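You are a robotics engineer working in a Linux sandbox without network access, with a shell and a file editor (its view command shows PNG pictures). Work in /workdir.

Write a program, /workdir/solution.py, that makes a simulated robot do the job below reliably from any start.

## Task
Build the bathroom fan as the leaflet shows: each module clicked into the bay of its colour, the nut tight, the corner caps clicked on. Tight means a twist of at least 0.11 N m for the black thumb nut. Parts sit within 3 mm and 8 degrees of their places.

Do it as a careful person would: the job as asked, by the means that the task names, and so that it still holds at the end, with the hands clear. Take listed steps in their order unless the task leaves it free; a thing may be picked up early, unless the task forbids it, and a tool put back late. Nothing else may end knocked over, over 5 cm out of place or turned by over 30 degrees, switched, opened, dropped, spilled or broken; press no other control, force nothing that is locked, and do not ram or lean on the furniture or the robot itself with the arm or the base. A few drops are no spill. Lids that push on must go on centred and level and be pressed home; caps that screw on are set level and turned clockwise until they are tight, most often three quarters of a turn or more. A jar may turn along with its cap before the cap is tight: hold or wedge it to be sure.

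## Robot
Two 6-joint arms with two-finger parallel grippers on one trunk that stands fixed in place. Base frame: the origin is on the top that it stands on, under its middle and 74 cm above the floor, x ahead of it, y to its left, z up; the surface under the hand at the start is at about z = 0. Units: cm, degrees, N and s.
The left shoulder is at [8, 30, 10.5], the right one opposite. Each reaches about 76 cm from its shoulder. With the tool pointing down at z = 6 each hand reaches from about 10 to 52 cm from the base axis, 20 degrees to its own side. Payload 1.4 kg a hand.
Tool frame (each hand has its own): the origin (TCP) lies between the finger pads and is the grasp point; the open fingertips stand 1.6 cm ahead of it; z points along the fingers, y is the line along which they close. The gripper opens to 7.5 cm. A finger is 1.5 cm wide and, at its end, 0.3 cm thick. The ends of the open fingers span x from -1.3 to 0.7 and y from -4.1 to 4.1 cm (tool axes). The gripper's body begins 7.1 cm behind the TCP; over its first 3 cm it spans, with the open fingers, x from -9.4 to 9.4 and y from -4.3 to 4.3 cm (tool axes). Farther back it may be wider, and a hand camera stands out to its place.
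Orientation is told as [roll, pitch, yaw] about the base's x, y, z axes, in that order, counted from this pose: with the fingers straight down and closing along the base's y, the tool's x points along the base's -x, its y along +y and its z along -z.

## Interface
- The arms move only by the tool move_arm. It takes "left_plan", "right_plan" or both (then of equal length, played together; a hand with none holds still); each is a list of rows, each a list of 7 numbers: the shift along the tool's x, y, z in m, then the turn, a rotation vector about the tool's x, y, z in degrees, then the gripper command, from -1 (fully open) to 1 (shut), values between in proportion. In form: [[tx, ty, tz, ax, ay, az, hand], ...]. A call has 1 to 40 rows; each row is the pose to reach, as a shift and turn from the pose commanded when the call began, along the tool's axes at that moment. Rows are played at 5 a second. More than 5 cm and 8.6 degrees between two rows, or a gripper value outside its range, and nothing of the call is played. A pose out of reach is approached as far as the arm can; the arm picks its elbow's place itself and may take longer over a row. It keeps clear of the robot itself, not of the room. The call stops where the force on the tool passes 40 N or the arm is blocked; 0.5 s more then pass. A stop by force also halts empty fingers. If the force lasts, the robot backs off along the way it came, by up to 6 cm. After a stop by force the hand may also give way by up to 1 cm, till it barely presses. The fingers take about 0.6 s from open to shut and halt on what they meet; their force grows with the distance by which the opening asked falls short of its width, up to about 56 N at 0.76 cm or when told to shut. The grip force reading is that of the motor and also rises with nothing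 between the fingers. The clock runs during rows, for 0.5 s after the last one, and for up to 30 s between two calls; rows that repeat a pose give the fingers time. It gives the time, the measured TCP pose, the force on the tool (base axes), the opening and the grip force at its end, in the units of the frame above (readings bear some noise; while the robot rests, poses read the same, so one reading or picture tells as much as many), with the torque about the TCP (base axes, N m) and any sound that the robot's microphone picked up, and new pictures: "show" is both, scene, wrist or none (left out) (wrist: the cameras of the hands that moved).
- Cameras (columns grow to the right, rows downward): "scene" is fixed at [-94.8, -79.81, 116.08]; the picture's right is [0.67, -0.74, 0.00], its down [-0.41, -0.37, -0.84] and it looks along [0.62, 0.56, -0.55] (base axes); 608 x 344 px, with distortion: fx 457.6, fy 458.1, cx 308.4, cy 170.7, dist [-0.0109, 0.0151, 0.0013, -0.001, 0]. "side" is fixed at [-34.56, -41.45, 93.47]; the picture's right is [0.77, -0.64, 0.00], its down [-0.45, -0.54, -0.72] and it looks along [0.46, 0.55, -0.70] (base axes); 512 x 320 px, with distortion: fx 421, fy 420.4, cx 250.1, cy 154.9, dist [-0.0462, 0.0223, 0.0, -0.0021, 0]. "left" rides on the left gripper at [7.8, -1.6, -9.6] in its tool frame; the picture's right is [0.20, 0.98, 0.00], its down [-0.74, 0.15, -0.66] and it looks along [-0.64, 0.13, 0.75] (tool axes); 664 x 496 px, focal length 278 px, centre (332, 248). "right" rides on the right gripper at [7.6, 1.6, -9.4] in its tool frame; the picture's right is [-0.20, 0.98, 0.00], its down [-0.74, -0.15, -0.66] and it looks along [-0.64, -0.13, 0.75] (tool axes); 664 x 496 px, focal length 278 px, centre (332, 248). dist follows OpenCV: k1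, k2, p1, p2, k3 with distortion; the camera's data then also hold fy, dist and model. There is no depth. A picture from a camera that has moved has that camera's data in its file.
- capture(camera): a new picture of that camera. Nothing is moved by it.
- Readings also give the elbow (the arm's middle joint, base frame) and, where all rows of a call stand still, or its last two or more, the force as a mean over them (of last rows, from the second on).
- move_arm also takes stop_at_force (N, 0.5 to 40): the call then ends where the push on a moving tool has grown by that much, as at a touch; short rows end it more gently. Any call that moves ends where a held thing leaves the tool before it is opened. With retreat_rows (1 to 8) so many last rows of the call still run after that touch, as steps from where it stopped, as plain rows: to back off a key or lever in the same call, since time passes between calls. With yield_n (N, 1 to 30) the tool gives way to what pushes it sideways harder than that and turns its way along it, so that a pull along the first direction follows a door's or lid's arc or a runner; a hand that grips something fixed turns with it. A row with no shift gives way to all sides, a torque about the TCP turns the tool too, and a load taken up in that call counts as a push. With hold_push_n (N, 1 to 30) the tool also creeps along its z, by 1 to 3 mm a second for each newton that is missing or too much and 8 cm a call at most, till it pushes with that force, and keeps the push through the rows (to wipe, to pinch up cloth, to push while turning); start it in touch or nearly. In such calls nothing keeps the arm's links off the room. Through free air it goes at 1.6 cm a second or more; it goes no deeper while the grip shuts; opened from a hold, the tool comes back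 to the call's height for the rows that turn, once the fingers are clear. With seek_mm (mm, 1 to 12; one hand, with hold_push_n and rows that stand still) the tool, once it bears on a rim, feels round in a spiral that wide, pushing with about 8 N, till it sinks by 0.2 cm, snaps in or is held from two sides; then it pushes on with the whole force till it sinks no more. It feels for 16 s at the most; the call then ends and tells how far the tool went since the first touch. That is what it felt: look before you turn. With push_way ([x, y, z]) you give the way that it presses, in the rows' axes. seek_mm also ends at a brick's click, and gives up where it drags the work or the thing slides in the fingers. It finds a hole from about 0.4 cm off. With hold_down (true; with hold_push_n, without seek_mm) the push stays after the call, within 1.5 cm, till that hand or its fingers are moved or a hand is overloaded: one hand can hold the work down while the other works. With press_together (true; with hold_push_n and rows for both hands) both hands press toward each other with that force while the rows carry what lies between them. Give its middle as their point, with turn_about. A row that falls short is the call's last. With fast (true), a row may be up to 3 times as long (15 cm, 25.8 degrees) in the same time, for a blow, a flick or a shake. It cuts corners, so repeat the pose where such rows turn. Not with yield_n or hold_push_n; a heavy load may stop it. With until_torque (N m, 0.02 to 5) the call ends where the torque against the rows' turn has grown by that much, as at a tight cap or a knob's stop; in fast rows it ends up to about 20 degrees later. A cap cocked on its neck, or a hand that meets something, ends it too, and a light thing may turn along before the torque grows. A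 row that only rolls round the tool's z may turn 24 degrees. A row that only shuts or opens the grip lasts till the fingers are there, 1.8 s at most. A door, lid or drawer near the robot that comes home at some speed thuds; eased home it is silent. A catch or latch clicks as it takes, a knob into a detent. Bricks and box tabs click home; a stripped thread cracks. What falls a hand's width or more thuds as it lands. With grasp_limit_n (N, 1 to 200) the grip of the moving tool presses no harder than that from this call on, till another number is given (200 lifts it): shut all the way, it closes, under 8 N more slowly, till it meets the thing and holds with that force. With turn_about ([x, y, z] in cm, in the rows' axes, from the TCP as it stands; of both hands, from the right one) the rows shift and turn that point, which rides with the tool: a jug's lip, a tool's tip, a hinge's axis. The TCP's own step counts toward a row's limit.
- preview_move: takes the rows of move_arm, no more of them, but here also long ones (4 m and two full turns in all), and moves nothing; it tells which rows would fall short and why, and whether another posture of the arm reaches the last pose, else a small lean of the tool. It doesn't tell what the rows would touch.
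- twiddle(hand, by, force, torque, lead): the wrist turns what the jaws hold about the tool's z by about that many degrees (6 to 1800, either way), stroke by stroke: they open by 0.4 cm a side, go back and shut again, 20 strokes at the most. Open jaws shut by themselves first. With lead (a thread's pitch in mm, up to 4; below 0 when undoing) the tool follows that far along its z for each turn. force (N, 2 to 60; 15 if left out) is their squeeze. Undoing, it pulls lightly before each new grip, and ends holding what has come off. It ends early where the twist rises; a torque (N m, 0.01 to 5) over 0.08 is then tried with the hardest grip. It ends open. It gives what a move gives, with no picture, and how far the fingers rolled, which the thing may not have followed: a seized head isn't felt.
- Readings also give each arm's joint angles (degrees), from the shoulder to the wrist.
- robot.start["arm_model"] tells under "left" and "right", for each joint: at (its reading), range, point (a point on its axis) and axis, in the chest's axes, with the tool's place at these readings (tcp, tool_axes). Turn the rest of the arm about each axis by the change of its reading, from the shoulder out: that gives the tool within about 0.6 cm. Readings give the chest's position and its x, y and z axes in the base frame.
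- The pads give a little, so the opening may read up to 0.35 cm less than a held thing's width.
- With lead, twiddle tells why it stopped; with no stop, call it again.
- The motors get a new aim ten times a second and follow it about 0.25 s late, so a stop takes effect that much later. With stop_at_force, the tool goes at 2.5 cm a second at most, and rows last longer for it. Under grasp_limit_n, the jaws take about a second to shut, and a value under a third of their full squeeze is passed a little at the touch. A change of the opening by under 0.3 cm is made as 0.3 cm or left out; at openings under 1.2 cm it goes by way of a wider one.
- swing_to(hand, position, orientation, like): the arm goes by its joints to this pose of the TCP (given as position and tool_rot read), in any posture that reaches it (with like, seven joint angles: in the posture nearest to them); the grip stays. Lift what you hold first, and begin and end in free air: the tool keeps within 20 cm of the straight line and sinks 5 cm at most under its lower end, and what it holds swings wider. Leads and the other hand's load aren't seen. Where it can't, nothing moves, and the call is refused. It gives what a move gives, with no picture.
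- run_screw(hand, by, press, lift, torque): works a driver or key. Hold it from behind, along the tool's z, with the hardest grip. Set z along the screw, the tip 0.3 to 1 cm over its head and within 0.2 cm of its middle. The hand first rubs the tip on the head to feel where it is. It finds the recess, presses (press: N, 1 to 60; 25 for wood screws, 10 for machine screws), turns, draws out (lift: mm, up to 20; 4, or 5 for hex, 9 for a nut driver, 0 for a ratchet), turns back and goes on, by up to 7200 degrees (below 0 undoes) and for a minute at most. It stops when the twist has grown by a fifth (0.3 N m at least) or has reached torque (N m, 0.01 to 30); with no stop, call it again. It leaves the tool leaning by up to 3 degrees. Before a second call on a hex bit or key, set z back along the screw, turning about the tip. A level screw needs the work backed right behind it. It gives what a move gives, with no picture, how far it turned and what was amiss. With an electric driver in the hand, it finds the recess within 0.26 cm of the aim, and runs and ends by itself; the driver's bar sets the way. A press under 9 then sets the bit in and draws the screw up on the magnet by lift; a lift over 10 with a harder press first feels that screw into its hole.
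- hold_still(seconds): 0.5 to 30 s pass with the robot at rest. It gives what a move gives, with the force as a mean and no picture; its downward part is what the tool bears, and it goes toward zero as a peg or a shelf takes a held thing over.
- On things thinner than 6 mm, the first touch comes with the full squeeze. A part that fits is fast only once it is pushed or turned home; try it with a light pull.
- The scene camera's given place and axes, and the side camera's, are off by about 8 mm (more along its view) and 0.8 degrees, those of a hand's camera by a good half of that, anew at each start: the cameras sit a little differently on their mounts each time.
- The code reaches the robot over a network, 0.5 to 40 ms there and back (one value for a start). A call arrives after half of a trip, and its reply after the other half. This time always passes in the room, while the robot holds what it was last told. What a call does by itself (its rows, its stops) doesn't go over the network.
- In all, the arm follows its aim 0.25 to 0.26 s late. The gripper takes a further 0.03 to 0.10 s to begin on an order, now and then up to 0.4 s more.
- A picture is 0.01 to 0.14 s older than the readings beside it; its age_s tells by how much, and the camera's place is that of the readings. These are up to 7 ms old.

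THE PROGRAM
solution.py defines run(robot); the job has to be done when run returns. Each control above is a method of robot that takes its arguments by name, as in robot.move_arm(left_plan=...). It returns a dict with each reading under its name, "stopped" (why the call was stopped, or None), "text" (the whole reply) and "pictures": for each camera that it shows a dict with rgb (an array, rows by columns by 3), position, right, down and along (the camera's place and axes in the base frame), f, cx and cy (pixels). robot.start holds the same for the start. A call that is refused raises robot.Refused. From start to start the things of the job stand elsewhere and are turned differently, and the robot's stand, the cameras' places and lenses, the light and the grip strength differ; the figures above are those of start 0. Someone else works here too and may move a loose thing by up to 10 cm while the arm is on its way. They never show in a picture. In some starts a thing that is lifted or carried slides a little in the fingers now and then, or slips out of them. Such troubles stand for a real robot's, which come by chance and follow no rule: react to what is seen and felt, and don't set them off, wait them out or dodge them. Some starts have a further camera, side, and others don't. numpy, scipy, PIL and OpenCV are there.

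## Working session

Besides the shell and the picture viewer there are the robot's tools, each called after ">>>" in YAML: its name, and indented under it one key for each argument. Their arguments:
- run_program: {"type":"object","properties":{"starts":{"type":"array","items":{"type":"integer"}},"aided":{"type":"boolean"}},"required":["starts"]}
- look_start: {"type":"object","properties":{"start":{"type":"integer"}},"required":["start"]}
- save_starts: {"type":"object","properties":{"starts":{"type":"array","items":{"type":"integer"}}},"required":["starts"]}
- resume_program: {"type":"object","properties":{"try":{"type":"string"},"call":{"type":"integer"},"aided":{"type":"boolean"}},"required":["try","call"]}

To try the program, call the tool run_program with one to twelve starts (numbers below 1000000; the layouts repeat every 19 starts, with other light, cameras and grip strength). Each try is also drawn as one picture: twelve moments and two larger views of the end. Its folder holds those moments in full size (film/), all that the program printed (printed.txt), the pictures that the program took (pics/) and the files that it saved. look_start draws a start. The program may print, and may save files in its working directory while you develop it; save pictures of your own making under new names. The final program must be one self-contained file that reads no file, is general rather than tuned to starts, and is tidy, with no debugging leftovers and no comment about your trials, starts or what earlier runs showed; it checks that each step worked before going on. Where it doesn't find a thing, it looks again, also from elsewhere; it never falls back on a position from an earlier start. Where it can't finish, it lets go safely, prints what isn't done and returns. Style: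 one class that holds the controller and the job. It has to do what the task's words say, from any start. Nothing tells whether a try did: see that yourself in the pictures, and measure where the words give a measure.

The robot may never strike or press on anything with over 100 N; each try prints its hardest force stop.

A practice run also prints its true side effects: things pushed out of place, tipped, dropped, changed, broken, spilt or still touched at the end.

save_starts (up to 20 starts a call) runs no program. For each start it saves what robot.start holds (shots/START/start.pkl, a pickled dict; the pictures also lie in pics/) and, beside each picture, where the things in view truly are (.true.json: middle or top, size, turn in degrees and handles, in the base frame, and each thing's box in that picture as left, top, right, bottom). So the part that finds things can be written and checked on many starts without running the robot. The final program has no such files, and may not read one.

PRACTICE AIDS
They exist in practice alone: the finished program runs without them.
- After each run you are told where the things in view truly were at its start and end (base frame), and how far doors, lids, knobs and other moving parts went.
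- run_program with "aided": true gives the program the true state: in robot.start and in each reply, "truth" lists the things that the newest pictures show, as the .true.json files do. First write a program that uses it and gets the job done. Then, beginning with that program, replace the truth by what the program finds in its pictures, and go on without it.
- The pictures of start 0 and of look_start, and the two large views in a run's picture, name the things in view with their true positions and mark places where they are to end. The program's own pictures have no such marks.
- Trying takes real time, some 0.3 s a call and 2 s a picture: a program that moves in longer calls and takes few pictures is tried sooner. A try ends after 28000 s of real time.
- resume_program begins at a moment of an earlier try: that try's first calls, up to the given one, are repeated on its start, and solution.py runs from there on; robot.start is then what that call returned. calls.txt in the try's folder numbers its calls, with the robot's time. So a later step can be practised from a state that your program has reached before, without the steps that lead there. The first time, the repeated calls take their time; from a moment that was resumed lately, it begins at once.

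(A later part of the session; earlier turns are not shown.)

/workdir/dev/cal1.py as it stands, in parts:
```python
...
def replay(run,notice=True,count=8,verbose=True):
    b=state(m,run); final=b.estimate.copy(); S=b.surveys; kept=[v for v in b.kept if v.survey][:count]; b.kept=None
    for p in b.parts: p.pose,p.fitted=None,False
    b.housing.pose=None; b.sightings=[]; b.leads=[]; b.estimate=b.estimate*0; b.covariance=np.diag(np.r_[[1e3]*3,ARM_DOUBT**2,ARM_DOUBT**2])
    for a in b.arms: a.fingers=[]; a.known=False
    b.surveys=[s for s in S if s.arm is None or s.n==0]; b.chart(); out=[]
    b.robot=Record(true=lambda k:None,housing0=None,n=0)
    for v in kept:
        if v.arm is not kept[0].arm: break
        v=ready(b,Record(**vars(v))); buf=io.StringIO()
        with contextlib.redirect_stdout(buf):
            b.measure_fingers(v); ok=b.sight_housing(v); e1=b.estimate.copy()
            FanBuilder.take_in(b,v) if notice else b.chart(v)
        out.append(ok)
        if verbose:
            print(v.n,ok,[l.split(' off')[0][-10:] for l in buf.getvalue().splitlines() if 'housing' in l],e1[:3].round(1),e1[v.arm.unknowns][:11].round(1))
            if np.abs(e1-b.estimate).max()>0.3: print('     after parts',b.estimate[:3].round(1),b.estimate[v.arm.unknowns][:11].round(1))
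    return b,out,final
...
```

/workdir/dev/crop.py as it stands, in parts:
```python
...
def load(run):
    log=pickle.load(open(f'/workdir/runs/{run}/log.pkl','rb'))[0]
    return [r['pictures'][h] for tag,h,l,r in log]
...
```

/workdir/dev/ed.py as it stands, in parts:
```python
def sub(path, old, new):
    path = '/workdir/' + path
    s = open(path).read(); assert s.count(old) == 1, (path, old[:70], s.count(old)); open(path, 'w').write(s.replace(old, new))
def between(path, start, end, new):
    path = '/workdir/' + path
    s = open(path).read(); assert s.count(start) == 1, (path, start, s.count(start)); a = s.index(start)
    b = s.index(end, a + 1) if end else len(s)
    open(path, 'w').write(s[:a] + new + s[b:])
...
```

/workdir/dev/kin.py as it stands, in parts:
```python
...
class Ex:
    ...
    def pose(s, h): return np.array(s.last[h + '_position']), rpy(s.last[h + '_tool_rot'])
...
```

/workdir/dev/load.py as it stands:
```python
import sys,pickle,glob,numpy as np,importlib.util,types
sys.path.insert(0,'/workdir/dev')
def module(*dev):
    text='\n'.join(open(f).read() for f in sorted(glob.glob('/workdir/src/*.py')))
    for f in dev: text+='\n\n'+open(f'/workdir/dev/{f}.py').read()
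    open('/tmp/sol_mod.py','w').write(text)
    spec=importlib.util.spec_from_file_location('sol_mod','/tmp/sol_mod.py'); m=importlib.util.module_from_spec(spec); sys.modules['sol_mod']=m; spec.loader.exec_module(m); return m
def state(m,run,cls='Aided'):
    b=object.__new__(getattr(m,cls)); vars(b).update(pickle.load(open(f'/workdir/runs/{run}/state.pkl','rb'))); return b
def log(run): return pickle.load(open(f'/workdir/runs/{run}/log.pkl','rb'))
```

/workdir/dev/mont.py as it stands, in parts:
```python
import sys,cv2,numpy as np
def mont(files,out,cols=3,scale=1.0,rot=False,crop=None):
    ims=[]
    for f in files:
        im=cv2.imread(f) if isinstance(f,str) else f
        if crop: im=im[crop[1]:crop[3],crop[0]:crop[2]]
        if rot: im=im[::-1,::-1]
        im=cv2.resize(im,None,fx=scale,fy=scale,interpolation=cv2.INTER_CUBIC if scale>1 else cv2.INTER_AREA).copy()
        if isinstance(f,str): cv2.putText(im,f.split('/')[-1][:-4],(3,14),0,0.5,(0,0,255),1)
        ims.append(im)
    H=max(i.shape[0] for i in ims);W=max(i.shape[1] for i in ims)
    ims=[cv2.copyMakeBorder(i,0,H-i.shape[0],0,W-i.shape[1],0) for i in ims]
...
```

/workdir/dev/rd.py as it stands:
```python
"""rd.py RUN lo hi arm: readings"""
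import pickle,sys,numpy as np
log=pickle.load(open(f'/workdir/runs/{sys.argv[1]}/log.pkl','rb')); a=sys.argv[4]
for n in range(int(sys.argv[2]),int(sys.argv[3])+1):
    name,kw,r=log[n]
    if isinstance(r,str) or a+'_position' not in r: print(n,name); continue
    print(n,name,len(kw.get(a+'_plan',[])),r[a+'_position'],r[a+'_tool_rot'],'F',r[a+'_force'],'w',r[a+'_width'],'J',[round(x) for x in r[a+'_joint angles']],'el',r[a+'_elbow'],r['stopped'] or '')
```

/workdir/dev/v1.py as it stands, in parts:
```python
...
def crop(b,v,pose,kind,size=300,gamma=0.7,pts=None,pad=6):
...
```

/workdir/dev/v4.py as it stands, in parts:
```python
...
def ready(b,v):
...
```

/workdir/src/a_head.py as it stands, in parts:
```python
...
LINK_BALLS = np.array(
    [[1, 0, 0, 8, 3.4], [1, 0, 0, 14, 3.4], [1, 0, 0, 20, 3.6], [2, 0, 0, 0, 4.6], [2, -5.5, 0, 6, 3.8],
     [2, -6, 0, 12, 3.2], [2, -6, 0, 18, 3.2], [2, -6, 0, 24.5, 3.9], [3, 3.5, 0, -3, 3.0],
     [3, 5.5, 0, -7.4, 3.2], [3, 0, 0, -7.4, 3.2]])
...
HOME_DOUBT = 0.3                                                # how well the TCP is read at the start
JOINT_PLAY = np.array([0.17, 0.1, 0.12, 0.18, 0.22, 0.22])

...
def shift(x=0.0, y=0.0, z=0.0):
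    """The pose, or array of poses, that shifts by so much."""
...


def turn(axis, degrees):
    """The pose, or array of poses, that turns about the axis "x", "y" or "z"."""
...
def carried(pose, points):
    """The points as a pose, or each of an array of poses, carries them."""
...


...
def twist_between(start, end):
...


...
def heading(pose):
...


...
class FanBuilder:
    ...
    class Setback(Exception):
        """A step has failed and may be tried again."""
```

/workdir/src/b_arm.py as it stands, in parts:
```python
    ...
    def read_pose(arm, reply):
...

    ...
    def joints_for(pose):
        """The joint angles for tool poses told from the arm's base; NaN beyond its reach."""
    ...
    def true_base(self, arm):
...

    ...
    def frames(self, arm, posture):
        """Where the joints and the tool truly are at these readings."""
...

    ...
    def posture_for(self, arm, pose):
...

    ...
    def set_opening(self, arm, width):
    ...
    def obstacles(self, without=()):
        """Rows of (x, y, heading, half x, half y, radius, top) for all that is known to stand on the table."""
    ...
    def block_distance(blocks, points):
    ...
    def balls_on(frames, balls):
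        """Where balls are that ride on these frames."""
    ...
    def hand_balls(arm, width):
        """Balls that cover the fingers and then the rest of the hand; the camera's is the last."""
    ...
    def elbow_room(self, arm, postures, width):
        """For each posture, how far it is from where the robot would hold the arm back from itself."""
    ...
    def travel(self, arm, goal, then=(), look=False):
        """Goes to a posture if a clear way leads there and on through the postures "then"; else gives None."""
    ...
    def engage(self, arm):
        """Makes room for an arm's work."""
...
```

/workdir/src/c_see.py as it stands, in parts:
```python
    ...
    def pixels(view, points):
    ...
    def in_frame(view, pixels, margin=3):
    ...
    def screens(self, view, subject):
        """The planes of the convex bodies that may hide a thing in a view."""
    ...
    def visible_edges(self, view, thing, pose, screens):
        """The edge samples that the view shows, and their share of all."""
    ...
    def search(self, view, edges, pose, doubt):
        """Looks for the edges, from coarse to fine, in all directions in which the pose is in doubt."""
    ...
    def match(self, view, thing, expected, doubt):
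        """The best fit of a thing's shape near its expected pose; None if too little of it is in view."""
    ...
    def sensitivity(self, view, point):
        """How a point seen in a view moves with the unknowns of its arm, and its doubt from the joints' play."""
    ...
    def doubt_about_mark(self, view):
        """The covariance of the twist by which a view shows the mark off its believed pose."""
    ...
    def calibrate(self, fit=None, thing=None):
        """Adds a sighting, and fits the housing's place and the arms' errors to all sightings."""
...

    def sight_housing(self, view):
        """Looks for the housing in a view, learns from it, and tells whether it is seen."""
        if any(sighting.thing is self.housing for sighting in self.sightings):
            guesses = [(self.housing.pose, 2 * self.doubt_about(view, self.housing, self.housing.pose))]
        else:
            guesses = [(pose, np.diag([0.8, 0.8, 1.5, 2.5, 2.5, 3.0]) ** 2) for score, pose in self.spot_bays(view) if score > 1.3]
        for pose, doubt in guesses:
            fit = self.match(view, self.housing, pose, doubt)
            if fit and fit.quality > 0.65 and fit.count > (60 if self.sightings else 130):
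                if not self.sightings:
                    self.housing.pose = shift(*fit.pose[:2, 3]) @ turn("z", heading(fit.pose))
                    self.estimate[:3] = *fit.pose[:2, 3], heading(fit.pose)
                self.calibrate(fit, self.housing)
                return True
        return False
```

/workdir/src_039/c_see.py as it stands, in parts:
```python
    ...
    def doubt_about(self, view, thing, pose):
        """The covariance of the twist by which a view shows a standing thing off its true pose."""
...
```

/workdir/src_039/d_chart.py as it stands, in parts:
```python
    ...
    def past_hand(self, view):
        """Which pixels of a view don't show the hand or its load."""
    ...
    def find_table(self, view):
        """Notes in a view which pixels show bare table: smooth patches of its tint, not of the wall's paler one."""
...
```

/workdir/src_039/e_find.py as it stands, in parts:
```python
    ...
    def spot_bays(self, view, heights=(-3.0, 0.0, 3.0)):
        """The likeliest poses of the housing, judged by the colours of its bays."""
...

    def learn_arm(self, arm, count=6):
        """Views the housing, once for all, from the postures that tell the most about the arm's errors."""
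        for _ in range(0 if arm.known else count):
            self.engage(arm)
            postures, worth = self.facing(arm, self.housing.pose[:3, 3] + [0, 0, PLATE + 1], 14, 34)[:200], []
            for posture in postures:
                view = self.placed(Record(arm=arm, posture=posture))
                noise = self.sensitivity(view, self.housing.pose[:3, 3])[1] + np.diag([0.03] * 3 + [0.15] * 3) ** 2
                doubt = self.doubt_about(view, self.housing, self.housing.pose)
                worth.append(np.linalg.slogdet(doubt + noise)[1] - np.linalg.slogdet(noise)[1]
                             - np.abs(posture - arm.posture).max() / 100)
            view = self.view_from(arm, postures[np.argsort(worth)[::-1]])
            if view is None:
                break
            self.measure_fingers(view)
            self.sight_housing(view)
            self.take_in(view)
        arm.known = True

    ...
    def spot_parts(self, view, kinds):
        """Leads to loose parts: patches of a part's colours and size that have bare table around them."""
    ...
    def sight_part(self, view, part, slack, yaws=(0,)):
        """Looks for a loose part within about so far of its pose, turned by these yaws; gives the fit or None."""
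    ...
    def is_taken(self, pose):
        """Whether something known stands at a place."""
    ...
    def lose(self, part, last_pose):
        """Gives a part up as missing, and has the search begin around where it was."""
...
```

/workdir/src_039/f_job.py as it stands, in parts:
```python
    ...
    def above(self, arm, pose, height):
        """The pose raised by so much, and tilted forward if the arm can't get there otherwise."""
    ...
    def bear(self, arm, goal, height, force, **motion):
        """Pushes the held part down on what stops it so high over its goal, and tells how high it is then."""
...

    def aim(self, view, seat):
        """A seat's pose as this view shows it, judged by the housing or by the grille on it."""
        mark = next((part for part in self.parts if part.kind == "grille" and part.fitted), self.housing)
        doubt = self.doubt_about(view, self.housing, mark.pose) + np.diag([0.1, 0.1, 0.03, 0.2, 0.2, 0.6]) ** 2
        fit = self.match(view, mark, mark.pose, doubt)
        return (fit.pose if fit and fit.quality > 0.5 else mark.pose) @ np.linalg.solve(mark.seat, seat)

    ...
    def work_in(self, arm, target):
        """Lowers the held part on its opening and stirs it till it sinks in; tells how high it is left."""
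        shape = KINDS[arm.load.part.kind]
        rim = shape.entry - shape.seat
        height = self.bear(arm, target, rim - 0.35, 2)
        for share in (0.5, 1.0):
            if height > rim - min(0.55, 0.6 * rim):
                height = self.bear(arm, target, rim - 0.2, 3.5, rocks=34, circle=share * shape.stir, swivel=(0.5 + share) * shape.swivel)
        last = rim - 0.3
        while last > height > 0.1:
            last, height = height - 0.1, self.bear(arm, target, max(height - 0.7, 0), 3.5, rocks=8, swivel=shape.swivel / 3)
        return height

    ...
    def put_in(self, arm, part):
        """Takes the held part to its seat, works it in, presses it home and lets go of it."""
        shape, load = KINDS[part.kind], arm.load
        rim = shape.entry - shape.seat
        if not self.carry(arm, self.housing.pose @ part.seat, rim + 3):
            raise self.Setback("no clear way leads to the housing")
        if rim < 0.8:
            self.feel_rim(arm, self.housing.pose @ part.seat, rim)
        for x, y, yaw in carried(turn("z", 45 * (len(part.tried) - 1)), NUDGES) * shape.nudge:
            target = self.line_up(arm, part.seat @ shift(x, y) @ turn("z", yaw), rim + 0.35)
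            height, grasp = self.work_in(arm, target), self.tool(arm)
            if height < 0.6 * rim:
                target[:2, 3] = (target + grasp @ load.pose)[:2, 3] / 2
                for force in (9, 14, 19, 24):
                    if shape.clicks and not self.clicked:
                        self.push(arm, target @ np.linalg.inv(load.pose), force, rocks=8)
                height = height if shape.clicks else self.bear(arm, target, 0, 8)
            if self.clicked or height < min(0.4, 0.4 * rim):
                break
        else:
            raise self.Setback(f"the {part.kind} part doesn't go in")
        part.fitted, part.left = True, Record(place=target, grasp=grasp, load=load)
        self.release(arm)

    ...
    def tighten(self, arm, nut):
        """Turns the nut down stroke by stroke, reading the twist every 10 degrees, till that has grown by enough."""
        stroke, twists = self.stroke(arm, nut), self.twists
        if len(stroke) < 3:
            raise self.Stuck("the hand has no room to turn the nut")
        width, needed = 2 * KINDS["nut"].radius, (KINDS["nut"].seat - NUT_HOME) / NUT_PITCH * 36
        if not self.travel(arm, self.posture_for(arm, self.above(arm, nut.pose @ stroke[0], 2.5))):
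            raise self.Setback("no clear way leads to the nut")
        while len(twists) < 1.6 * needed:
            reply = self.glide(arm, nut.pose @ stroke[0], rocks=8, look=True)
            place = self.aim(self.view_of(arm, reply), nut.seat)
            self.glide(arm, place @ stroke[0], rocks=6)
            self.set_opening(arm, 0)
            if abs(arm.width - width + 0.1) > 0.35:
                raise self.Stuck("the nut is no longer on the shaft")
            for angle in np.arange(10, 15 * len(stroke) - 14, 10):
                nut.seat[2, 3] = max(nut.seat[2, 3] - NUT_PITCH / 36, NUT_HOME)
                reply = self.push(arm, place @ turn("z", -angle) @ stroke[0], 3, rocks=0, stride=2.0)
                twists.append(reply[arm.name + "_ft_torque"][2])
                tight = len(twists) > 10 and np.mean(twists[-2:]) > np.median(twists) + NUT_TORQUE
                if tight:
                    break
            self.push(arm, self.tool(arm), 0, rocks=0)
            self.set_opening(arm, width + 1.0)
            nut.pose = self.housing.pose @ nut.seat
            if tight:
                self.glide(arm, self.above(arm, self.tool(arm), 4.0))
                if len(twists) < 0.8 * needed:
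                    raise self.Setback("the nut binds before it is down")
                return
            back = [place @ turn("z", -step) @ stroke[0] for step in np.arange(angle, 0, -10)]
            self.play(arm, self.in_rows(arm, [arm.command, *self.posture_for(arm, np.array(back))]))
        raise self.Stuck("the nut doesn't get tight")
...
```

```bash
cd /workdir/dev; cat ed.py; python3 - <<'EOF'
from ed import *
P='/workdir/'+C
s=open(P).read(); i=s.index("    def sight_housing(self, view):")
s=s[:i]+'''    def begin_anew(self, pose):
        """Takes the housing to be at that pose, and forgets all that was learned while it was believed elsewhere."""
        self.housing.pose = shift(*pose[:2, 3]) @ turn("z", heading(pose))
        self.estimate[:3] = *pose[:2, 3], heading(pose)
        if self.sightings:
            self.sightings, self.leads = [], []
            self.surveys = [survey for survey in self.surveys if survey.arm is None or survey.posture is survey.arm.home]
            for arm in self.arms:
                arm.known, arm.sights = False, 0
            for part in self.parts:
                if part.pose is not None and not part.fitted:
                    self.lose(part, part.pose)

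    def sight_housing(self, view):
        """Looks for the housing where it is expected, else all over the view; learns from it and tells whether it is seen."""
        mark = self.mark()
        fit = self.match(view, mark, mark.pose, 2 * self.doubt_about_mark(view)) if self.sightings else None
        if (fit is None or fit.quality < 0.45) and mark is self.housing:
            doubt = np.diag([0.8, 0.8, 1.5, 2.5, 2.5, 3.0]) ** 2
            fits = (self.match(view, mark, pose, doubt) for score, pose in self.spot_bays(view) if score > 1.3)
            fit = next((fit for fit in fits if fit and fit.quality > 0.65 and fit.count > 130), None)
            if fit:
                self.begin_anew(fit.pose)
        if fit is None or fit.quality <= 0.65 or fit.count <= 60:
            return False
        self.calibrate(fit, mark)
        view.arm.sights += 1
        return True
'''
open(P,'w').write(s)
sub(E,'''    def learn_arm(self, arm, count=6):
        """Views the housing, once for all, from the postures that tell the most about the arm's errors."""
        for _ in range(0 if arm.known else count):
            self.engage(arm)
''','''    def learn_arm(self, arm):
        """Views the housing from the postures that tell the most about the arm's errors, unless these are known."""
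        for attempt in range(14):
            if arm.known or arm.sights + attempt / 3 >= 8:
                break
            self.engage(arm)
''')
sub(E,'''                noise = self.sensitivity(view, self.housing.pose[:3, 3])[1] + np.diag([0.03] * 3 + [0.15] * 3) ** 2
                doubt = self.doubt_about(view, self.housing, self.housing.pose)
                worth.append(np.linalg.slogdet(doubt + noise)[1] - np.linalg.slogdet(noise)[1]
''','''                noise = self.sensitivity(view, self.mark().pose[:3, 3])[1] + np.diag([0.03] * 3 + [0.15] * 3) ** 2
                worth.append(np.linalg.slogdet(self.doubt_about_mark(view) + noise)[1] - np.linalg.slogdet(noise)[1]
''')
sub(F,'''    def aim(self, view, seat):
        """A seat's pose as this view shows it, judged by the housing or by the grille on it."""
        mark = next((part for part in self.parts if part.kind == "grille" and part.fitted), self.housing)
        doubt = self.doubt_about(view, self.housing, mark.pose) + np.diag([0.1, 0.1, 0.03, 0.2, 0.2, 0.6]) ** 2
        fit = self.match(view, mark, mark.pose, doubt)
''','''    def misfit(self, arm, trouble):
        """A setback after which the arm has to view the housing anew."""
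        arm.known, arm.sights = False, 0
        return self.Setback(trouble)

    def aim(self, view, seat):
        """A seat's pose as this view shows it."""
        mark = self.mark()
        fit = self.match(view, mark, mark.pose, self.doubt_about_mark(view) + np.diag([0.1, 0.1, 0.03, 0.2, 0.2, 0.6]) ** 2)
        if fit and fit.share > 0.2 and fit.quality < 0.3:
            raise self.misfit(view.arm, "the housing isn't where it was")
''')
sub(F,'''        height = self.bear(arm, target, rim - 0.35, 2)
        for share''','''        height = self.bear(arm, target, rim - 0.35, 2)
        if height > rim + 1:
            raise self.misfit(arm, f"the {arm.load.part.kind} part meets something above its opening")
        for share''')
sub(F,'''raise self.Setback(f"the {part.kind} part doesn't go in")''','''raise self.misfit(arm, f"the {part.kind} part doesn't go in")''')
sub(F,'''        stroke, twists = self.stroke(arm, nut), self.twists
''','''        self.learn_arm(arm)
        stroke, twists = self.stroke(arm, nut), self.twists
''')
sub(F,'''        if not self.travel(arm, self.posture_for(arm, self.above(arm, nut.pose @ stroke[0], 2.5))):''','''        self.set_opening(arm, width + 1.0)
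        if not self.travel(arm, self.posture_for(arm, self.above(arm, nut.pose @ stroke[0], 2.5))):''')
EOF
grep -n "doubt_about(\|\.thing\b" ../src/*.py; cat v1.py | head -30; grep -h "bear .* F2 c0.0" ../runs/03[5789]_*/dev.txt | python3 -c "
import sys,re,collections
d=collections.defaultdict(list)
for l in sys.stdin:
    m=re.search(r'bear (\w+) h([-\d.]+) .* at \[\s*(\S+)\s+(\S+)\s+([-\d.]+)',l)
    if m: d[m[1]].append(float(m[5])-float(m[2])-0.35)
for k,v in d.items(): print(k,len(v),[round(x,2) for x in sorted(v)[-6:]])
"
```

```text
def sub(path, old, new):
    path = '/workdir/' + path
    s = open(path).read(); assert s.count(old) == 1, (path, old[:70], s.count(old)); open(path, 'w').write(s.replace(old, new))
def between(path, start, end, new):
    path = '/workdir/' + path
    s = open(path).read(); assert s.count(start) == 1, (path, start, s.count(start)); a = s.index(start)
    b = s.index(end, a + 1) if end else len(s)
    open(path, 'w').write(s[:a] + new + s[b:])
H, I, B, C, D, E, F = ('src/%s.py' % n for n in 'a_head a_init b_arm c_see d_chart e_find f_job'.split())
from load import *
m=module('spy','aid'); globals().update({k:v for k,v in vars(m).items() if not k.startswith('__')})
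from mont import mont
def crop(b,v,pose,kind,size=300,gamma=0.7,pts=None,pad=6):
    c=np.vstack([block_corners(k) for k in BLOCKS[kind]])
    px=b.pixels(v,carried(pose,c)); mid=(px.min(0)+px.max(0))/2; h=(px.max(0)-px.min(0)).max()/2+pad; k=size/2/h
    M=np.array([[-k,0,size/2+k*mid[0]],[0,-k,size/2+k*mid[1]]])
    im=cv2.warpAffine((255*(v.rgb[...,::-1]/255.)**gamma).astype(np.uint8),M,(size,size),flags=cv2.INTER_CUBIC)
    if pts is not None:
        for p in b.pixels(v,carried(pose,pts))@M[:,:2].T+M[:,2]: cv2.circle(im,tuple(np.round(p*8).astype(int)),6,(0,0,255),-1,cv2.LINE_AA,3)
    return im
def ready(b,v):
    v.rgb=(v.rgb if hasattr(v,'rgb') else v.image).astype(np.float32); v.image=b.vivid(v.rgb); return b.placed(v)
def views(run,kinds):
    b=state(m,run)
    for v in b.kept:
        if v.tag is not None and v.tag.kind in kinds:
            yield b,ready(b,v)
if __name__=='__main__':
    ims=[]
    for run in ('013_start0','013_start2'):
        ims+=[crop(b,v,v.tag.pose,v.tag.kind) for b,v in views(run,sys.argv[2:])][::int(sys.argv[1])]
    mont(ims,'/workdir/viz/m.png',4)
motor 64 [3.28, 3.3, 3.31, 3.33, 3.35, 3.38]
impeller 41 [-0.53, -0.53, -0.51, -0.5, -0.49, -0.24]
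nut 112 [0.05, 0.05, 0.06, 0.07, 0.08, 0.09]
blue 82 [0.03, 0.03, 0.04, 0.05, 0.05, 0.08]
black 86 [0.09, 0.11, 0.14, 0.14, 0.28, 0.48]
orange 86 [0.03, 0.03, 0.04, 0.04, 0.04, 0.04]
green 82 [0.03, 0.03, 0.04, 0.04, 0.07, 0.08]
grille 39 [-0.17, -0.16, -0.14, -0.12, -0.11, -0.1]
cap 160 [0.09, 0.11, 0.12, 0.12, 0.17, 0.19]
```

```bash
cd /workdir/dev; python3 - <<'EOF'
from ed import *
between(C,"    def sight_housing(self, view):",None,'''    def sight_housing(self, view):
        """Looks for the housing where it is expected, else all over the view; learns from it and tells whether it is seen."""
        mark, fit, doubt = self.mark(), None, None
        if self.sightings:
            doubt = self.doubt_about_mark(view)
            fit = self.match(view, mark, mark.pose, 2 * doubt)
        if (fit is None or fit.quality < 0.45) and mark is self.housing:
            fits = (self.match(view, mark, pose, SPOT_DOUBT) for score, pose in self.spot_bays(view) if score > 1.3)
            fit = next((fit for fit in fits if fit and fit.quality > 0.65 and fit.count > 130), None)
            if fit and (doubt is None or np.any(twist_between(mark.pose, fit.pose) ** 2 > 16 * np.diag(doubt) + 1)):
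                self.begin_anew(fit.pose)
        if fit is None or fit.quality <= 0.65 or fit.count <= 60:
            return False
        self.calibrate(fit, mark)
        view.arm.sights += 1
        return True
''')
sub(H,'''JOINT_PLAY =''','''SPOT_DOUBT = np.diag([0.8, 0.8, 1.5, 2.5, 2.5, 3.0]) ** 2       # about the housing, when spotted by its bays' colours
JOINT_PLAY =''')
EOF
sed -i 's/a.fingers=\[\]; a.known=False/a.fingers=[]; a.known=False; a.sights=0/' cal1.py; python3 cal1.py 039_start136
```

```text
10 False [' q0.24 n55', ' q0.21 n55', ' q0.30 n64'] [0. 0. 0.] [0. 0. 0. 0. 0. 0. 0. 0. 0. 0. 0.]
12 True ['q0.80 n254'] [ 25.4  22.5 -95.6] [-2.6 -0.6 -0.3 -0.  -0.1 -0.1 -0.6 -1.  -5.5  2.1 -1.5]
14 True [' q0.16 n37', 'q0.96 n181'] [ 26.7  25.5 -89.8] [-2.1  0.1 -0.5 -0.1 -0.   0.  -0.9 -0.7 -4.5 -0.1  1. ]
16 True ['q0.88 n137'] [ 26.7  25.3 -90.2] [-2.6  0.1 -0.  -0.  -0.   0.   0.1 -0.9 -5.5 -0.1  0.6]
18 True ['q0.98 n123'] [ 26.7  25.3 -90.1] [-2.6  0.1  0.1  0.2  0.   0.  -0.  -0.5 -5.7 -0.3  0.8]
20 True [' q0.88 n97'] [ 26.7  25.3 -90.2] [-2.6  0.2  0.2  0.2  0.   0.   0.  -0.4 -5.8 -0.3  0.8]
22 True [' q0.97 n91'] [ 26.6  25.2 -90.2] [-2.6  0.2  0.3  0.3  0.   0.   0.1 -0.3 -6.1 -0.3  0.7]
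24 True ['q0.82 n120'] [ 26.6  25.2 -90.1] [-2.6  0.2  0.4  0.3  0.1  0.   0.  -0.1 -6.3 -0.3  0.7]
```

```bash
cd /workdir; grep -v " q[01]\.[0-9]* n\| q0.00\|twist 0" runs/039_start135/dev.txt | awk '{n=substr($1,2)+0; if (n>=600 && n<=650 || (n==0 && last>=600 && last<=650)) print; if (n>0) last=n}' | cut -c1-260; cd dev; python3 rd.py 039_start135 612 624 left | cut -c1-200
```

```text
#606 survey left [-66. -14. 118.  76.  -2. -65.] cam [20. 22. 21.] miss ['cap']
#608 survey left [-98. -28. 113.  82. -11. -67.] cam [13. 19. 24.] miss ['cap']
#610 survey left [-81.  26.  81.  67. -23. -36.] cam [13.  2. 15.] miss ['cap']
#613 survey left [ 23. -18. 112.  82. -13.  52.] cam [23. 24. 28.] miss ['cap']
#616 survey left [-65. -21. 124.  73.  20. -32.] cam [14. 27. 22.] miss ['cap']
   FOUND cap q0.90 err [0.12 0.03] z 0.01 
  #619 move_arm: stopped in row 10 (left hand): the force on the tool passed its limit at 47 N (the readings are from after the stop); the commanded pose is now the measured one
#616 ===== pick cap left cost 15.8 tilt 27 w 0.0 t=1195 [12.57 26.35] -> DRAG [-1.31 -9.91  0.  ]
Setback: the arm was stopped on its way
#621 ===== pick cap left cost 15.8 tilt 27 w 0.0 t=1209 [12.57 26.35] -> DRAG [-1.31 -9.91  0.  ]
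#637 survey left [-85. -18. 113.  82.  16.  59.] cam [-3. 14. 22.] miss ['cap']
   FOUND cap q0.93 err [-0.12  0.05] z -0.00 
#637 ===== pick cap left cost 4.0 tilt 5 w 3.2 t=1250 [11.48 17.18] -> [33.17 31.61  9.8 ]
612 move_arm 15 [26.43, 12.04, 14.99] [-18.7, -0.6, -20.9] F [1.8, -1.2, 0.6] w 7.49 J [29, 5, 0, 95, 76, 72, 8] el [9.91, 27.9, 36.8] 
613 move_arm 20 [24.91, 30.16, 16.84] [-10.6, 8.5, 74.0] F [0.2, -1.0, 1.8] w 7.49 J [-23, -18, 0, 112, 82, 77, 52] el [0.5, 27.72, 35.69] 
614 preview_move
615 move_arm 18 [20.35, 24.42, 16.14] [4.1, -8.2, -18.5] F [1.3, -0.1, 0.3] w 7.49 J [25, -22, 0, 113, 81, 95, 6] el [-1.4, 33.4, 34.91] 
616 move_arm 16 [19.85, 19.4, 13.08] [19.5, 7.0, -94.9] F [0.2, -0.5, 2.3] w 7.49 J [64, -21, 0, 124, 73, 110, -32] el [2.68, 36.89, 35.09] 
617 move_arm 2 [19.67, 19.53, 13.14] [18.7, 7.4, -95.4] F [-1.2, -0.2, 2.9] w 0.0 J [65, -21, 0, 124, 74, 110, -33] el [2.68, 36.89, 35.09] 
618 preview_move
619 move_arm 14 [20.18, 19.86, 13.17] [17.7, 12.2, -101.6] F [-0.1, 1.5, 0.8] w 0.0 J [65, -20, 0, 124, 75, 111, -39] el [3.0, 36.41, 35.28] stopped in row 10 (left hand): the force on the tool passed
620 swing_to 0 [20.1, 19.87, 13.16] [17.4, 12.2, -101.8] F [-1.0, -0.5, 0.5] w 0.0 J [65, -20, 0, 124, 75, 111, -39] el [3.0, 36.41, 35.28] 
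621 move_arm 4 [20.15, 20.01, 16.96] [17.4, 12.2, -101.7] F [-1.0, 1.9, -2.4] w 0.0 J [65, -20, 0, 115, 83, 111, -39] el [3.09, 36.29, 35.41] 
622 preview_move
623 move_arm 21 [13.51, 26.38, 7.67] [-12.5, 25.0, -107.4] F [-1.4, -1.0, 1.7] w 0.0 J [63, -11, 0, 137, 82, 98, -40] el [4.49, 32.9, 36.41] 
624 move_arm 3 [13.33, 26.47, 6.17] [-12.1, 24.8, -107.0] F [0.3, -0.9, 1.2] w 0.0 J [63, -11, 0, 140, 78, 98, -39] el [4.69, 32.5, 36.5] 
```

```bash
cd /workdir; grep "=====\|Setback\|FOUND\|noway\|survey" runs/039_start131/dev.txt | awk '/survey/{c++; miss=$0; sub(/.*miss/,"",miss); arm=$3; if (miss arm!=lm) print $1, arm, miss; lm=miss arm; next}{print}' | cut -c1-150
```

```text
#9 left  ['motor', 'impeller', 'nut', 'blue', 'black', 'orange', 'green', 'grille', 'cap', 'cap', 'cap', 'cap']
   FOUND grille q0.96 err [-0.01 -0.19] z -0.09 yaw err -0.1
   FOUND impeller q1.00 err [ 0.02 -0.43] z 0.06 
#12 left  ['motor', 'nut', 'blue', 'black', 'orange', 'green', 'cap', 'cap', 'cap', 'cap']
   FOUND cap q0.95 err [-0.04  0.04] z -0.00 
#16 left  ['motor', 'nut', 'blue', 'black', 'orange', 'green', 'cap', 'cap', 'cap']
   FOUND cap q0.93 err [-0.17  0.05] z 0.21 
   FOUND blue q0.94 err [-0.12  0.1 ] z -0.00 yaw err 0.4
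#19 left  ['motor', 'nut', 'black', 'orange', 'green', 'cap', 'cap']
   FOUND cap q0.97 err [-0.05  0.23] z -0.03 
#25 left  ['motor', 'nut', 'black', 'orange', 'green', 'cap']
   FOUND orange q1.00 err [-0.23  0.09] z 0.02 yaw err 0.7
#30 right  ['motor', 'nut', 'black', 'green', 'cap']
   FOUND cap q0.97 err [0.36 0.99] z -0.00 
#32 right  ['motor', 'nut', 'black', 'green']
   FOUND nut q0.95 err [0.04 0.71] z -0.02 
   FOUND green q1.00 err [0.03 0.84] z -0.18 yaw err 0.1
#37 left  ['motor', 'black']
   FOUND motor q0.75 err [-0.1   0.12] z 0.04 yaw err 1.5
#46 right  ['black']
#55 left  ['black']
#63 right  ['black']
#73 left  ['black']
#142 ===== pick motor left cost 3.1 tilt 10 w 5.7 t=405 [13.66 46.56] -> [26.6  24.96  1.8 ]
#162 ===== pick impeller left cost 0.1 tilt 0 w 4.8 t=450 [21.09 66.18] -> [26.6  24.97  5.5 ]
#184 ===== pick nut left cost 0.8 tilt 0 w 3.8 t=500 [ 25.31 -12.03] -> [26.6  24.97  8.5 ]
#511 ===== pick blue left cost 2.1 tilt 0 w 3.4 t=1026 [41.76 24.65] -> [26.61 18.84  7.4 ]
#553 right  ['black']
#560 left  ['black']
#574 right  ['black']
#578 left  ['black']
#589 right  ['black']
#593 left  ['black']
#615 right  ['black']
#623 right  ['black', 'orange', 'green', 'cap', 'cap', 'cap', 'cap']
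   FOUND cap q0.97 err [-0.19  1.42] z -0.04 
   FOUND cap q1.00 err [-0.48  1.15] z -0.01 
   FOUND green q0.98 err [-0.09  1.01] z -0.08 yaw err 1.6
#625 right  ['black', 'orange', 'cap', 'cap']
   FOUND orange q1.00 err [-0.48  1.06] z 0.04 yaw err 0.7
#627 right  ['black', 'cap', 'cap']
#634 left  ['black', 'cap', 'cap']
   FOUND cap q0.95 err [-0.04 -0.01] z -0.02 
#636 left  ['black', 'cap']
   FOUND cap q0.91 err [-0.01  0.1 ] z 0.00 
#640 left  ['black']
   FOUND black q0.92 err [-0.27 -0.05] z 0.00 yaw err -0.4
#657 noway black left cost 18.8 tilt 14 w 0.0 t=1404 [11.43 23.18] -> DRAG [ 1.31 -9.91  0.  ]
#659 noway black left cost 20.5 tilt 18 w 0.0 t=1412 [11.43 23.18] -> DRAG [ 1.31 -9.91  0.  ]
#660 noway black left cost 21.4 tilt 22 w 0.0 t=1412 [11.43 23.18] -> DRAG [ 1.31 -9.91  0.  ]
#661 noway black left cost 21.9 tilt 27 w 0.0 t=1412 [11.43 23.18] -> DRAG [ 1.31 -9.91  0.  ]
#662 ===== pick black left cost 22.4 tilt 31 w 0.0 t=1412 [11.43 23.18] -> DRAG [ 1.31 -9.91  0.  ]
   FOUND black q0.96 err [0.02 0.01] z 0.00 yaw err 0.0
#678 ===== pick black left cost 1.0 tilt 5 w 3.4 t=1451 [13.44 14.34] -> [26.58 31.08  7.4 ]
#700 ===== pick orange left cost 1.0 tilt 0 w 4.8 t=1497 [15.15  5.8 ] -> [20.47 24.95  7.4 ]
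#722 ===== pick green left cost 1.4 tilt 0 w 3.4 t=1542 [ 19.78 -11.75] -> [32.71 24.98  7.4 ]
Setback: no clear way leads to the housing
#741 left  ['green']
   FOUND green q0.95 err [-0.15  0.18] z 0.02 yaw err 1.3
#741 ===== pick green left cost 0.9 tilt 0 w 3.4 t=1578 [ 6.08 56.9 ] -> [32.71 24.98  7.4 ]
#766 ===== pick grille left cost 0.9 tilt 0 w 5.5 t=1633 [27.33 48.  ] -> [26.59 24.96  7.6 ]
#787 ===== pick cap left cost 3.5 tilt 5 w 3.2 t=1685 [31.18 -9.21] -> [20.   31.56  9.8 ]
Setback: the cap part has moved
#790 ===== pick cap left cost 5.4 tilt 0 w 3.2 t=1690 [ 31.48 -10.7 ] -> [20.   31.56  9.8 ]
#810 ===== pick cap left cost 3.1 tilt 0 w 3.2 t=1737 [24.35  6.61] -> [20.02 18.38  9.8 ]
#828 ===== pick cap left cost 4.2 tilt 5 w 3.2 t=1771 [41.63 34.48] -> [33.2 18.4  9.8]
#849 ===== pick cap left cost 5.6 tilt 0 w 3.2 t=1816 [42.29 20.6 ] -> [33.17 31.58  9.8 ]
```

```bash
cd /workdir/dev; cat > v17.py <<'EOF'
"""v17.py RUN n arm width: clearances along the rows of call n"""
from v4 import *
import pickle
run,n,name,width=sys.argv[1],int(sys.argv[2]),sys.argv[3],float(sys.argv[4])
b=state(m,run); b.kept=None; arm=[a for a in b.arms if a.name==name][0]
log=pickle.load(open(f'/workdir/runs/{run}/log.pkl','rb'))
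prev=[l for l in log[:n] if isinstance(l[2],dict) and name+'_position' in l[2]][-1][2]
P0=b.read_pose(arm,prev); rows=np.array(log[n][1][name+'_plan'])
hb=b.hand_balls(arm,width)
for k,r in enumerate(rows):
    T=np.eye(4); T[:3,3]=r[:3]*100; T[:3,:3]=Rotation.from_rotvec(r[3:6],degrees=True).as_matrix()
    q=b.joints_for(np.linalg.inv(arm.base)@P0@T); fr=b.frames(arm,q[None])
    c=np.concatenate([carried(fr[-1],hb[:,:3]),b.balls_on(fr,LINK_BALLS)],1)[0]; s=np.r_[hb[:,3],LINK_BALLS[:,4]]
    d=b.block_distance(b.obstacles(),c)-s; i=np.argmin(d)
    print(k+1,q.round(),'tcp',fr[-1][0,:3,3].round(1),'room %.1f ball %d'%(d[i],i),c[i].round(1),'own %.1f'%b.elbow_room(arm,q[None],width)[0])
print(len(hb),b.housing.pose[:2,3])
EOF
python3 v17.py 039_start135 619 left 0; python3 v17.py 039_start135 623 left 0 | awk 'NR%3==0'; python3 - <<'EOF'
import pickle
log=pickle.load(open('/workdir/runs/039_start135/log.pkl','rb')); print(log[619][2]['text'][:500]); print(log[618][2]['text'][:400])
EOF
```

```text
1 [-64. -21. 125.  74.  19. -33.] tcp [18.7 19.7 12.3] room 0.1 ball 1 [19.2 19.4 11. ] own 6.4
2 [-64. -20. 126.  75.  18. -34.] tcp [18.4 20.1 11.8] room 0.3 ball 3 [18.6 19.  11.3] own 6.2
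3 [-64. -20. 126.  75.  17. -34.] tcp [18.  20.5 11.3] room -0.1 ball 1 [18.4 20.3 10. ] own 6.0
4 [-64. -19. 127.  76.  16. -35.] tcp [17.6 21.  10.8] room 0.2 ball 0 [18.1 21.6  9.6] own 5.8
5 [-64. -19. 128.  77.  16. -35.] tcp [17.2 21.4 10.4] room 0.6 ball 2 [17.6 21.8 10. ] own 5.6
6 [-64. -18. 129.  77.  15. -36.] tcp [16.8 21.9 10. ] room 1.1 ball 2 [17.1 22.3  9.6] own 5.5
7 [-64. -17. 130.  78.  14. -36.] tcp [16.3 22.5  9.5] room 1.6 ball 4 [16.5 22.5 10.1] own 5.1
8 [-64. -16. 131.  79.  13. -37.] tcp [15.7 23.2  9. ] room 2.1 ball 6 [16.  22.6 10.9] own 4.4
9 [-63. -16. 132.  80.  11. -38.] tcp [15.  23.9  8.5] room 2.6 ball 9 [15.5 22.5 11.7] own 3.7
10 [-63. -15. 134.  80.  10. -39.] tcp [14.3 24.7  8.1] room 2.2 ball 37 [16.6 17.2 13.7] own 2.9
11 [-63. -14. 135.  81.   9. -39.] tcp [13.7 25.3  7.8] room 2.1 ball 37 [16.2 17.7 13. ] own 2.1
12 [-63. -13. 136.  82.   8. -40.] tcp [13.1 26.   7.6] room 2.1 ball 37 [15.8 18.2 12.5] own 1.4
13 [-63. -13. 137.  83.   7. -40.] tcp [12.5 26.6  7.4] room 2.3 ball 37 [15.4 18.7 12. ] own 0.8
14 [-63. -13. 137.  83.   7. -40.] tcp [12.5 26.6  7.4] room 2.3 ball 37 [15.4 18.7 12. ] own 0.8
45 [26.54 25.05]
3 [-65. -31. 107.  83.  21. -39.] tcp [19.6 19.3 22.8] room 8.8 ball 45 [ 4.5 32.1 17.2] own 9.1
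6 [-64. -41. 101.  82.  20. -39.] tcp [18.7 20.8 28.6] room 8.0 ball 45 [ 4.  33.2 16.4] own 9.0
9 [-64. -32. 112.  82.  17. -40.] tcp [18.6 19.5 20.6] room 7.9 ball 16 [19.1 19.7 19.3] own 9.1
12 [-63. -25. 121.  81.  13. -40.] tcp [17.3 20.7 14.3] room 2.6 ball 1 [17.6 20.3 13. ] own 7.6
15 [-63. -20. 127.  81.  11. -40.] tcp [15.9 22.4 11. ] room 2.0 ball 0 [16.3 23.   9.8] own 5.5
18 [-63. -14. 134.  81.   9. -40.] tcp [13.9 25.1  7.9] room 2.1 ball 37 [16.3 17.6 13.3] own 2.4
21 [-63. -12. 138.  81.   8. -41.] tcp [12.8 26.6  6.9] room 1.8 ball 37 [15.6 18.7 11.4] own 0.9
clock: 1207.0
left_position: [20.18, 19.86, 13.17]
left_tool_rot: [17.7, 12.2, -101.6]
left_force: [-0.1, 1.5, 0.8]
left_ft_torque: [-0.01, 0.0, -0.05]
left_width: 0.0
left_grip_force: 0.0
left_joint angles: [65.1, -20.1, 0.0, 124.2, 74.8, 111.3, -38.7]
left_elbow: [3.0, 36.41, 35.28]
right_position: [28.5, -25.2, 30.94]
right_tool_rot: [0.0, -39.1, 12.2]
right_force: [-0.2, -0.6, -0.3]
right_ft_torque: [-0.01, -0.05, 0.0]
right_width: 7.49
right_grip_force: 0.2
right_joint angles: [12.0, -20.5,
every row is in reach
```

```bash
cd /workdir/dev; cat > v18.py <<'EOF'
"""v18.py RUN kind x y [lo hi]: crops of the surveys that show a place, with the leads there"""
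from v4 import *
run,kind=sys.argv[1:3]; P=np.array([float(sys.argv[3]),float(sys.argv[4]),1.0]); lo,hi=map(int,sys.argv[5:7]) if len(sys.argv)>5 else (0,9999)
b=state(m,run); kept=[v for v in b.kept if v.survey and lo<=v.n<=hi]; b.kept=None; ims=[]
import io,contextlib
for p in b.parts: p.pose,p.fitted=None,False
for v in kept:
    v=ready(b,Record(**vars(v))); px=b.pixels(v,P[None])
    if not b.in_frame(v,px,10)[0] or not b.past_hand(v)[int(px[0,1]),int(px[0,0])]: continue
    b.find_table(v); leads=[l for l in b.spot_parts(v,[kind]) if np.linalg.norm(l.pose[:2,3]-P[:2])<2.5]
    lead=Record(kind=kind,pose=shift(*P[:2]),fitted=False)
    with contextlib.redirect_stdout(io.StringIO()): fit=b.sight_part(v,lead,0.9,np.arange(0,180,30))
    print(v.n,v.arm.name,'d %.0f'%np.linalg.norm(v.camera[:3,3]-P),[round(l.score,2) for l in leads],fit and ('q%.2f'%fit.quality,'share %.2f'%fit.share,fit.pose[:2,3].round(1)))
    im=crop(b,v,shift(*P[:2]),kind,size=220,pad=40); cv2.putText(im,str(v.n),(3,14),0,0.5,(0,0,255),1); ims.append(im)
mont(ims[:28],'/workdir/viz/m.png',7)
EOF
python3 v18.py 039_start131 black 11.43 23.18 0 660; grep -i "capacitor" ../runs/039_start131/*.txt | head -5 | cut -c1-300
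```

```text
12 left d 39 [np.float32(0.42)] ('q1.00', 'share 1.00', array([11.8, 23.2]))
16 left d 31 [] ('q1.00', 'share 0.33', array([11.7, 23. ]))
25 left d 24 [np.float32(0.6)] ('q0.75', 'share 1.00', array([11.9, 24.1]))
37 left d 24 [np.float32(0.78)] ('q0.62', 'share 0.76', array([12.3, 23.5]))
49 right d 47 [] ('q0.92', 'share 1.00', array([10.3, 24.6]))
55 left d 24 [] ('q0.76', 'share 1.00', array([11.6, 23.2]))
127 left d 33 [np.float32(0.6)] ('q0.78', 'share 1.00', array([11.7, 23.4]))
555 right d 36 [np.float32(0.53)] ('q1.00', 'share 1.00', array([10.9, 24.6]))
560 left d 23 [np.float32(0.51)] ('q0.75', 'share 1.00', array([11.7, 23.3]))
567 left d 22 [np.float32(0.47)] ('q0.72', 'share 0.92', array([11.7, 23.3]))
589 right d 39 [np.float32(0.49)] ('q1.00', 'share 0.69', array([10.6, 24.7]))
596 left d 21 [np.float32(0.58)] ('q0.97', 'share 0.69', array([11.5, 23.1]))
603 left d 29 [] ('q1.00', 'share 1.00', array([11.5, 23.1]))
629 right d 44 [] ('q1.00', 'share 1.00', array([10.8, 24.6]))
634 left d 24 [np.float32(0.77)] ('q0.66', 'share 0.75', array([12.3, 23.4]))
636 left d 24 [np.float32(0.53)] ('q0.75', 'share 1.00', array([11.5, 23.4]))
657 left d 23 [np.float32(0.67)] ('q0.94', 'share 1.00', array([11.4, 23.2]))
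```

View /workdir/viz/m.png

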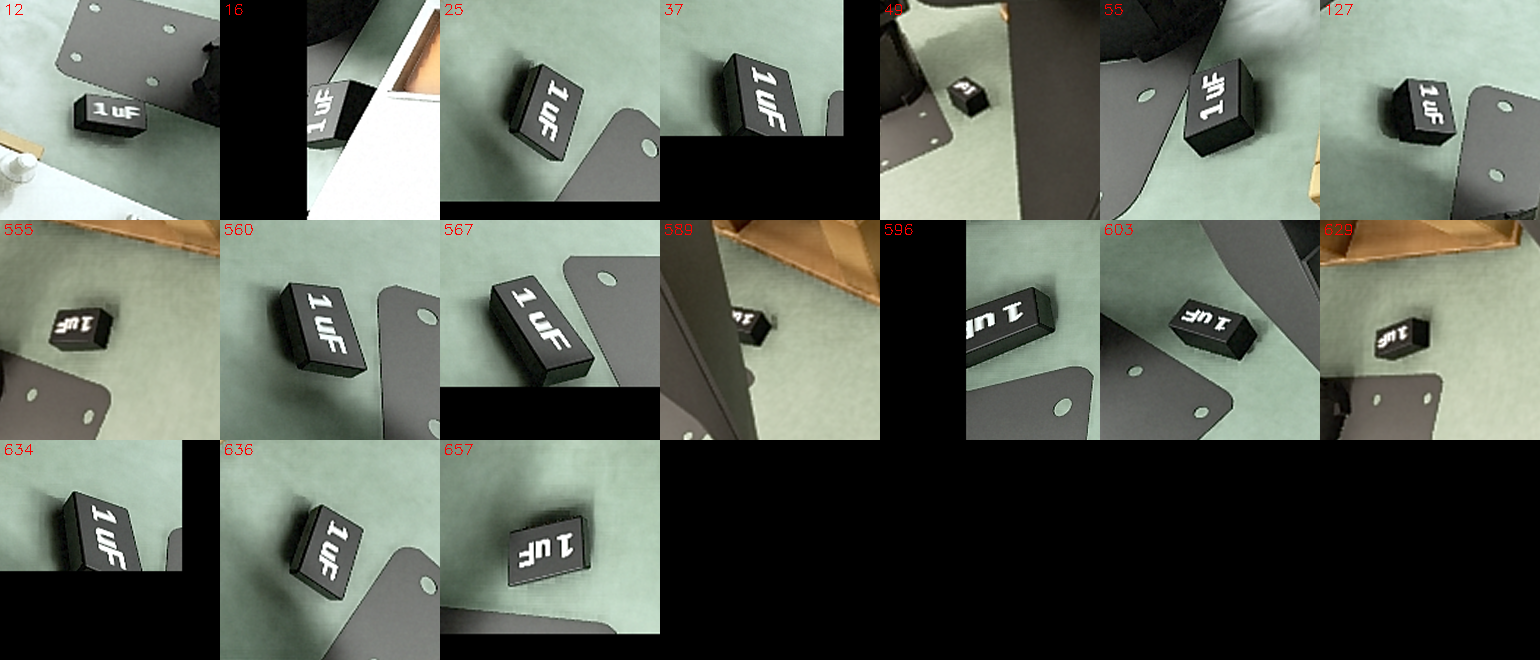

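```bash
cd /workdir/dev; cat > v19.py <<'EOF'
"""v19.py RUN kind x y n..: fits at a place, overlaid"""
from v4 import *
run,kind=sys.argv[1:3]; P=np.array([float(sys.argv[3]),float(sys.argv[4]),1.0]); ns=list(map(int,sys.argv[5:]))
b=state(m,run); kept=[v for v in b.kept if v.n in ns]; b.kept=None; ims=[]
import io,contextlib
for p in b.parts: p.pose,p.fitted=None,False
print(b.true_base(b.arms[0])[:3,3], b.block_distance(b.obstacles(),P[None]*[1,1,0]))
for v in kept:
    v=ready(b,Record(**vars(v))); b.find_table(v); leads=[l for l in b.spot_parts(v,[kind]) if np.linalg.norm(l.pose[:2,3]-P[:2])<2.5]
    lead=leads[0] if leads else Record(kind=kind,pose=shift(*P[:2]),fitted=False)
    buf=io.StringIO()
    with contextlib.redirect_stdout(buf): fit=b.sight_part(v,lead,0.9,np.arange(0,180,30))
    print(v.n,lead.pose[:2,3],b.is_taken(lead.pose),[l.split()[2] for l in buf.getvalue().splitlines()],fit and (fit.pose[:3,3].round(1),round(heading(fit.pose))))
    if fit:
        e,_=b.visible_edges(v,lead,fit.pose,b.screens(v,lead)); im=crop(b,v,fit.pose,kind,size=330,pad=14,pts=e[:,:3]); cv2.putText(im,str(v.n),(3,14),0,0.5,(0,0,255),1); ims.append(im)
mont(ims,'/workdir/viz/m.png',4)
EOF
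python3 v19.py 039_start131 black 11.43 23.18 25 37 55 127 560 567 634 636; for n in 25 127 560 596; do grep "^#$n black" ../runs/039_start131/dev.txt | awk '{printf "%s ", $3} END {print ""}'; done
```

```text
[ 5.38 29.78 10.32] [2.45]
25 [11.25 23.25] False ['q0.67', 'q0.65', 'q0.63', 'q0.71', 'q0.73', 'q0.75'] (array([11.5, 23.4,  0. ]), -164)
37 [11.5 23. ] False ['q0.63', 'q0.65', 'q0.51', 'q0.43', 'q0.54', 'q0.39'] (array([11.7, 23.4,  0. ]), 16)
55 [11.43 23.18] False ['q0.76', 'q0.59', 'q0.59', 'q0.49', 'q0.43', 'q0.55'] (array([11.6, 23.2, -0. ]), 15)
127 [11.75 23.  ] False ['q0.78', 'q0.78', 'q0.41', 'q0.57', 'q0.59', 'q0.47'] (array([11.7, 23.4, -0. ]), 16)
560 [11.75 23.  ] False ['q0.69', 'q0.75', 'q0.69', 'q0.63', 'q0.63', 'q0.75'] (array([11.7, 23.3,  0. ]), 16)
567 [11.75 23.  ] False ['q0.72', 'q0.72', 'q0.62', 'q0.55', 'q0.53', 'q0.72'] (array([11.7, 23.3,  0. ]), 16)
634 [11.5 23. ] False ['q0.47', 'q0.63', 'q0.56', 'q0.49', 'q0.47', 'q0.41'] (array([12.3, 23.5, -0. ]), 16)
636 [11.5  23.25] False ['q0.76', 'q0.75', 'q0.71', 'q0.57', 'q0.65', 'q0.63'] (array([12.1, 23.5,  0. ]), 17)
q0.63 q0.65 q0.65 q0.75 q0.75 q0.75 
q0.78 q0.78 q0.59 q0.59 q0.59 q0.45 
q0.75 q0.75 q0.71 q0.65 q0.63 q0.43 
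q0.86 q0.97 q0.76 q0.47 q0.47 q0.00 q0.16 q0.59 q0.20 q0.43 q0.00 q0.37 
```

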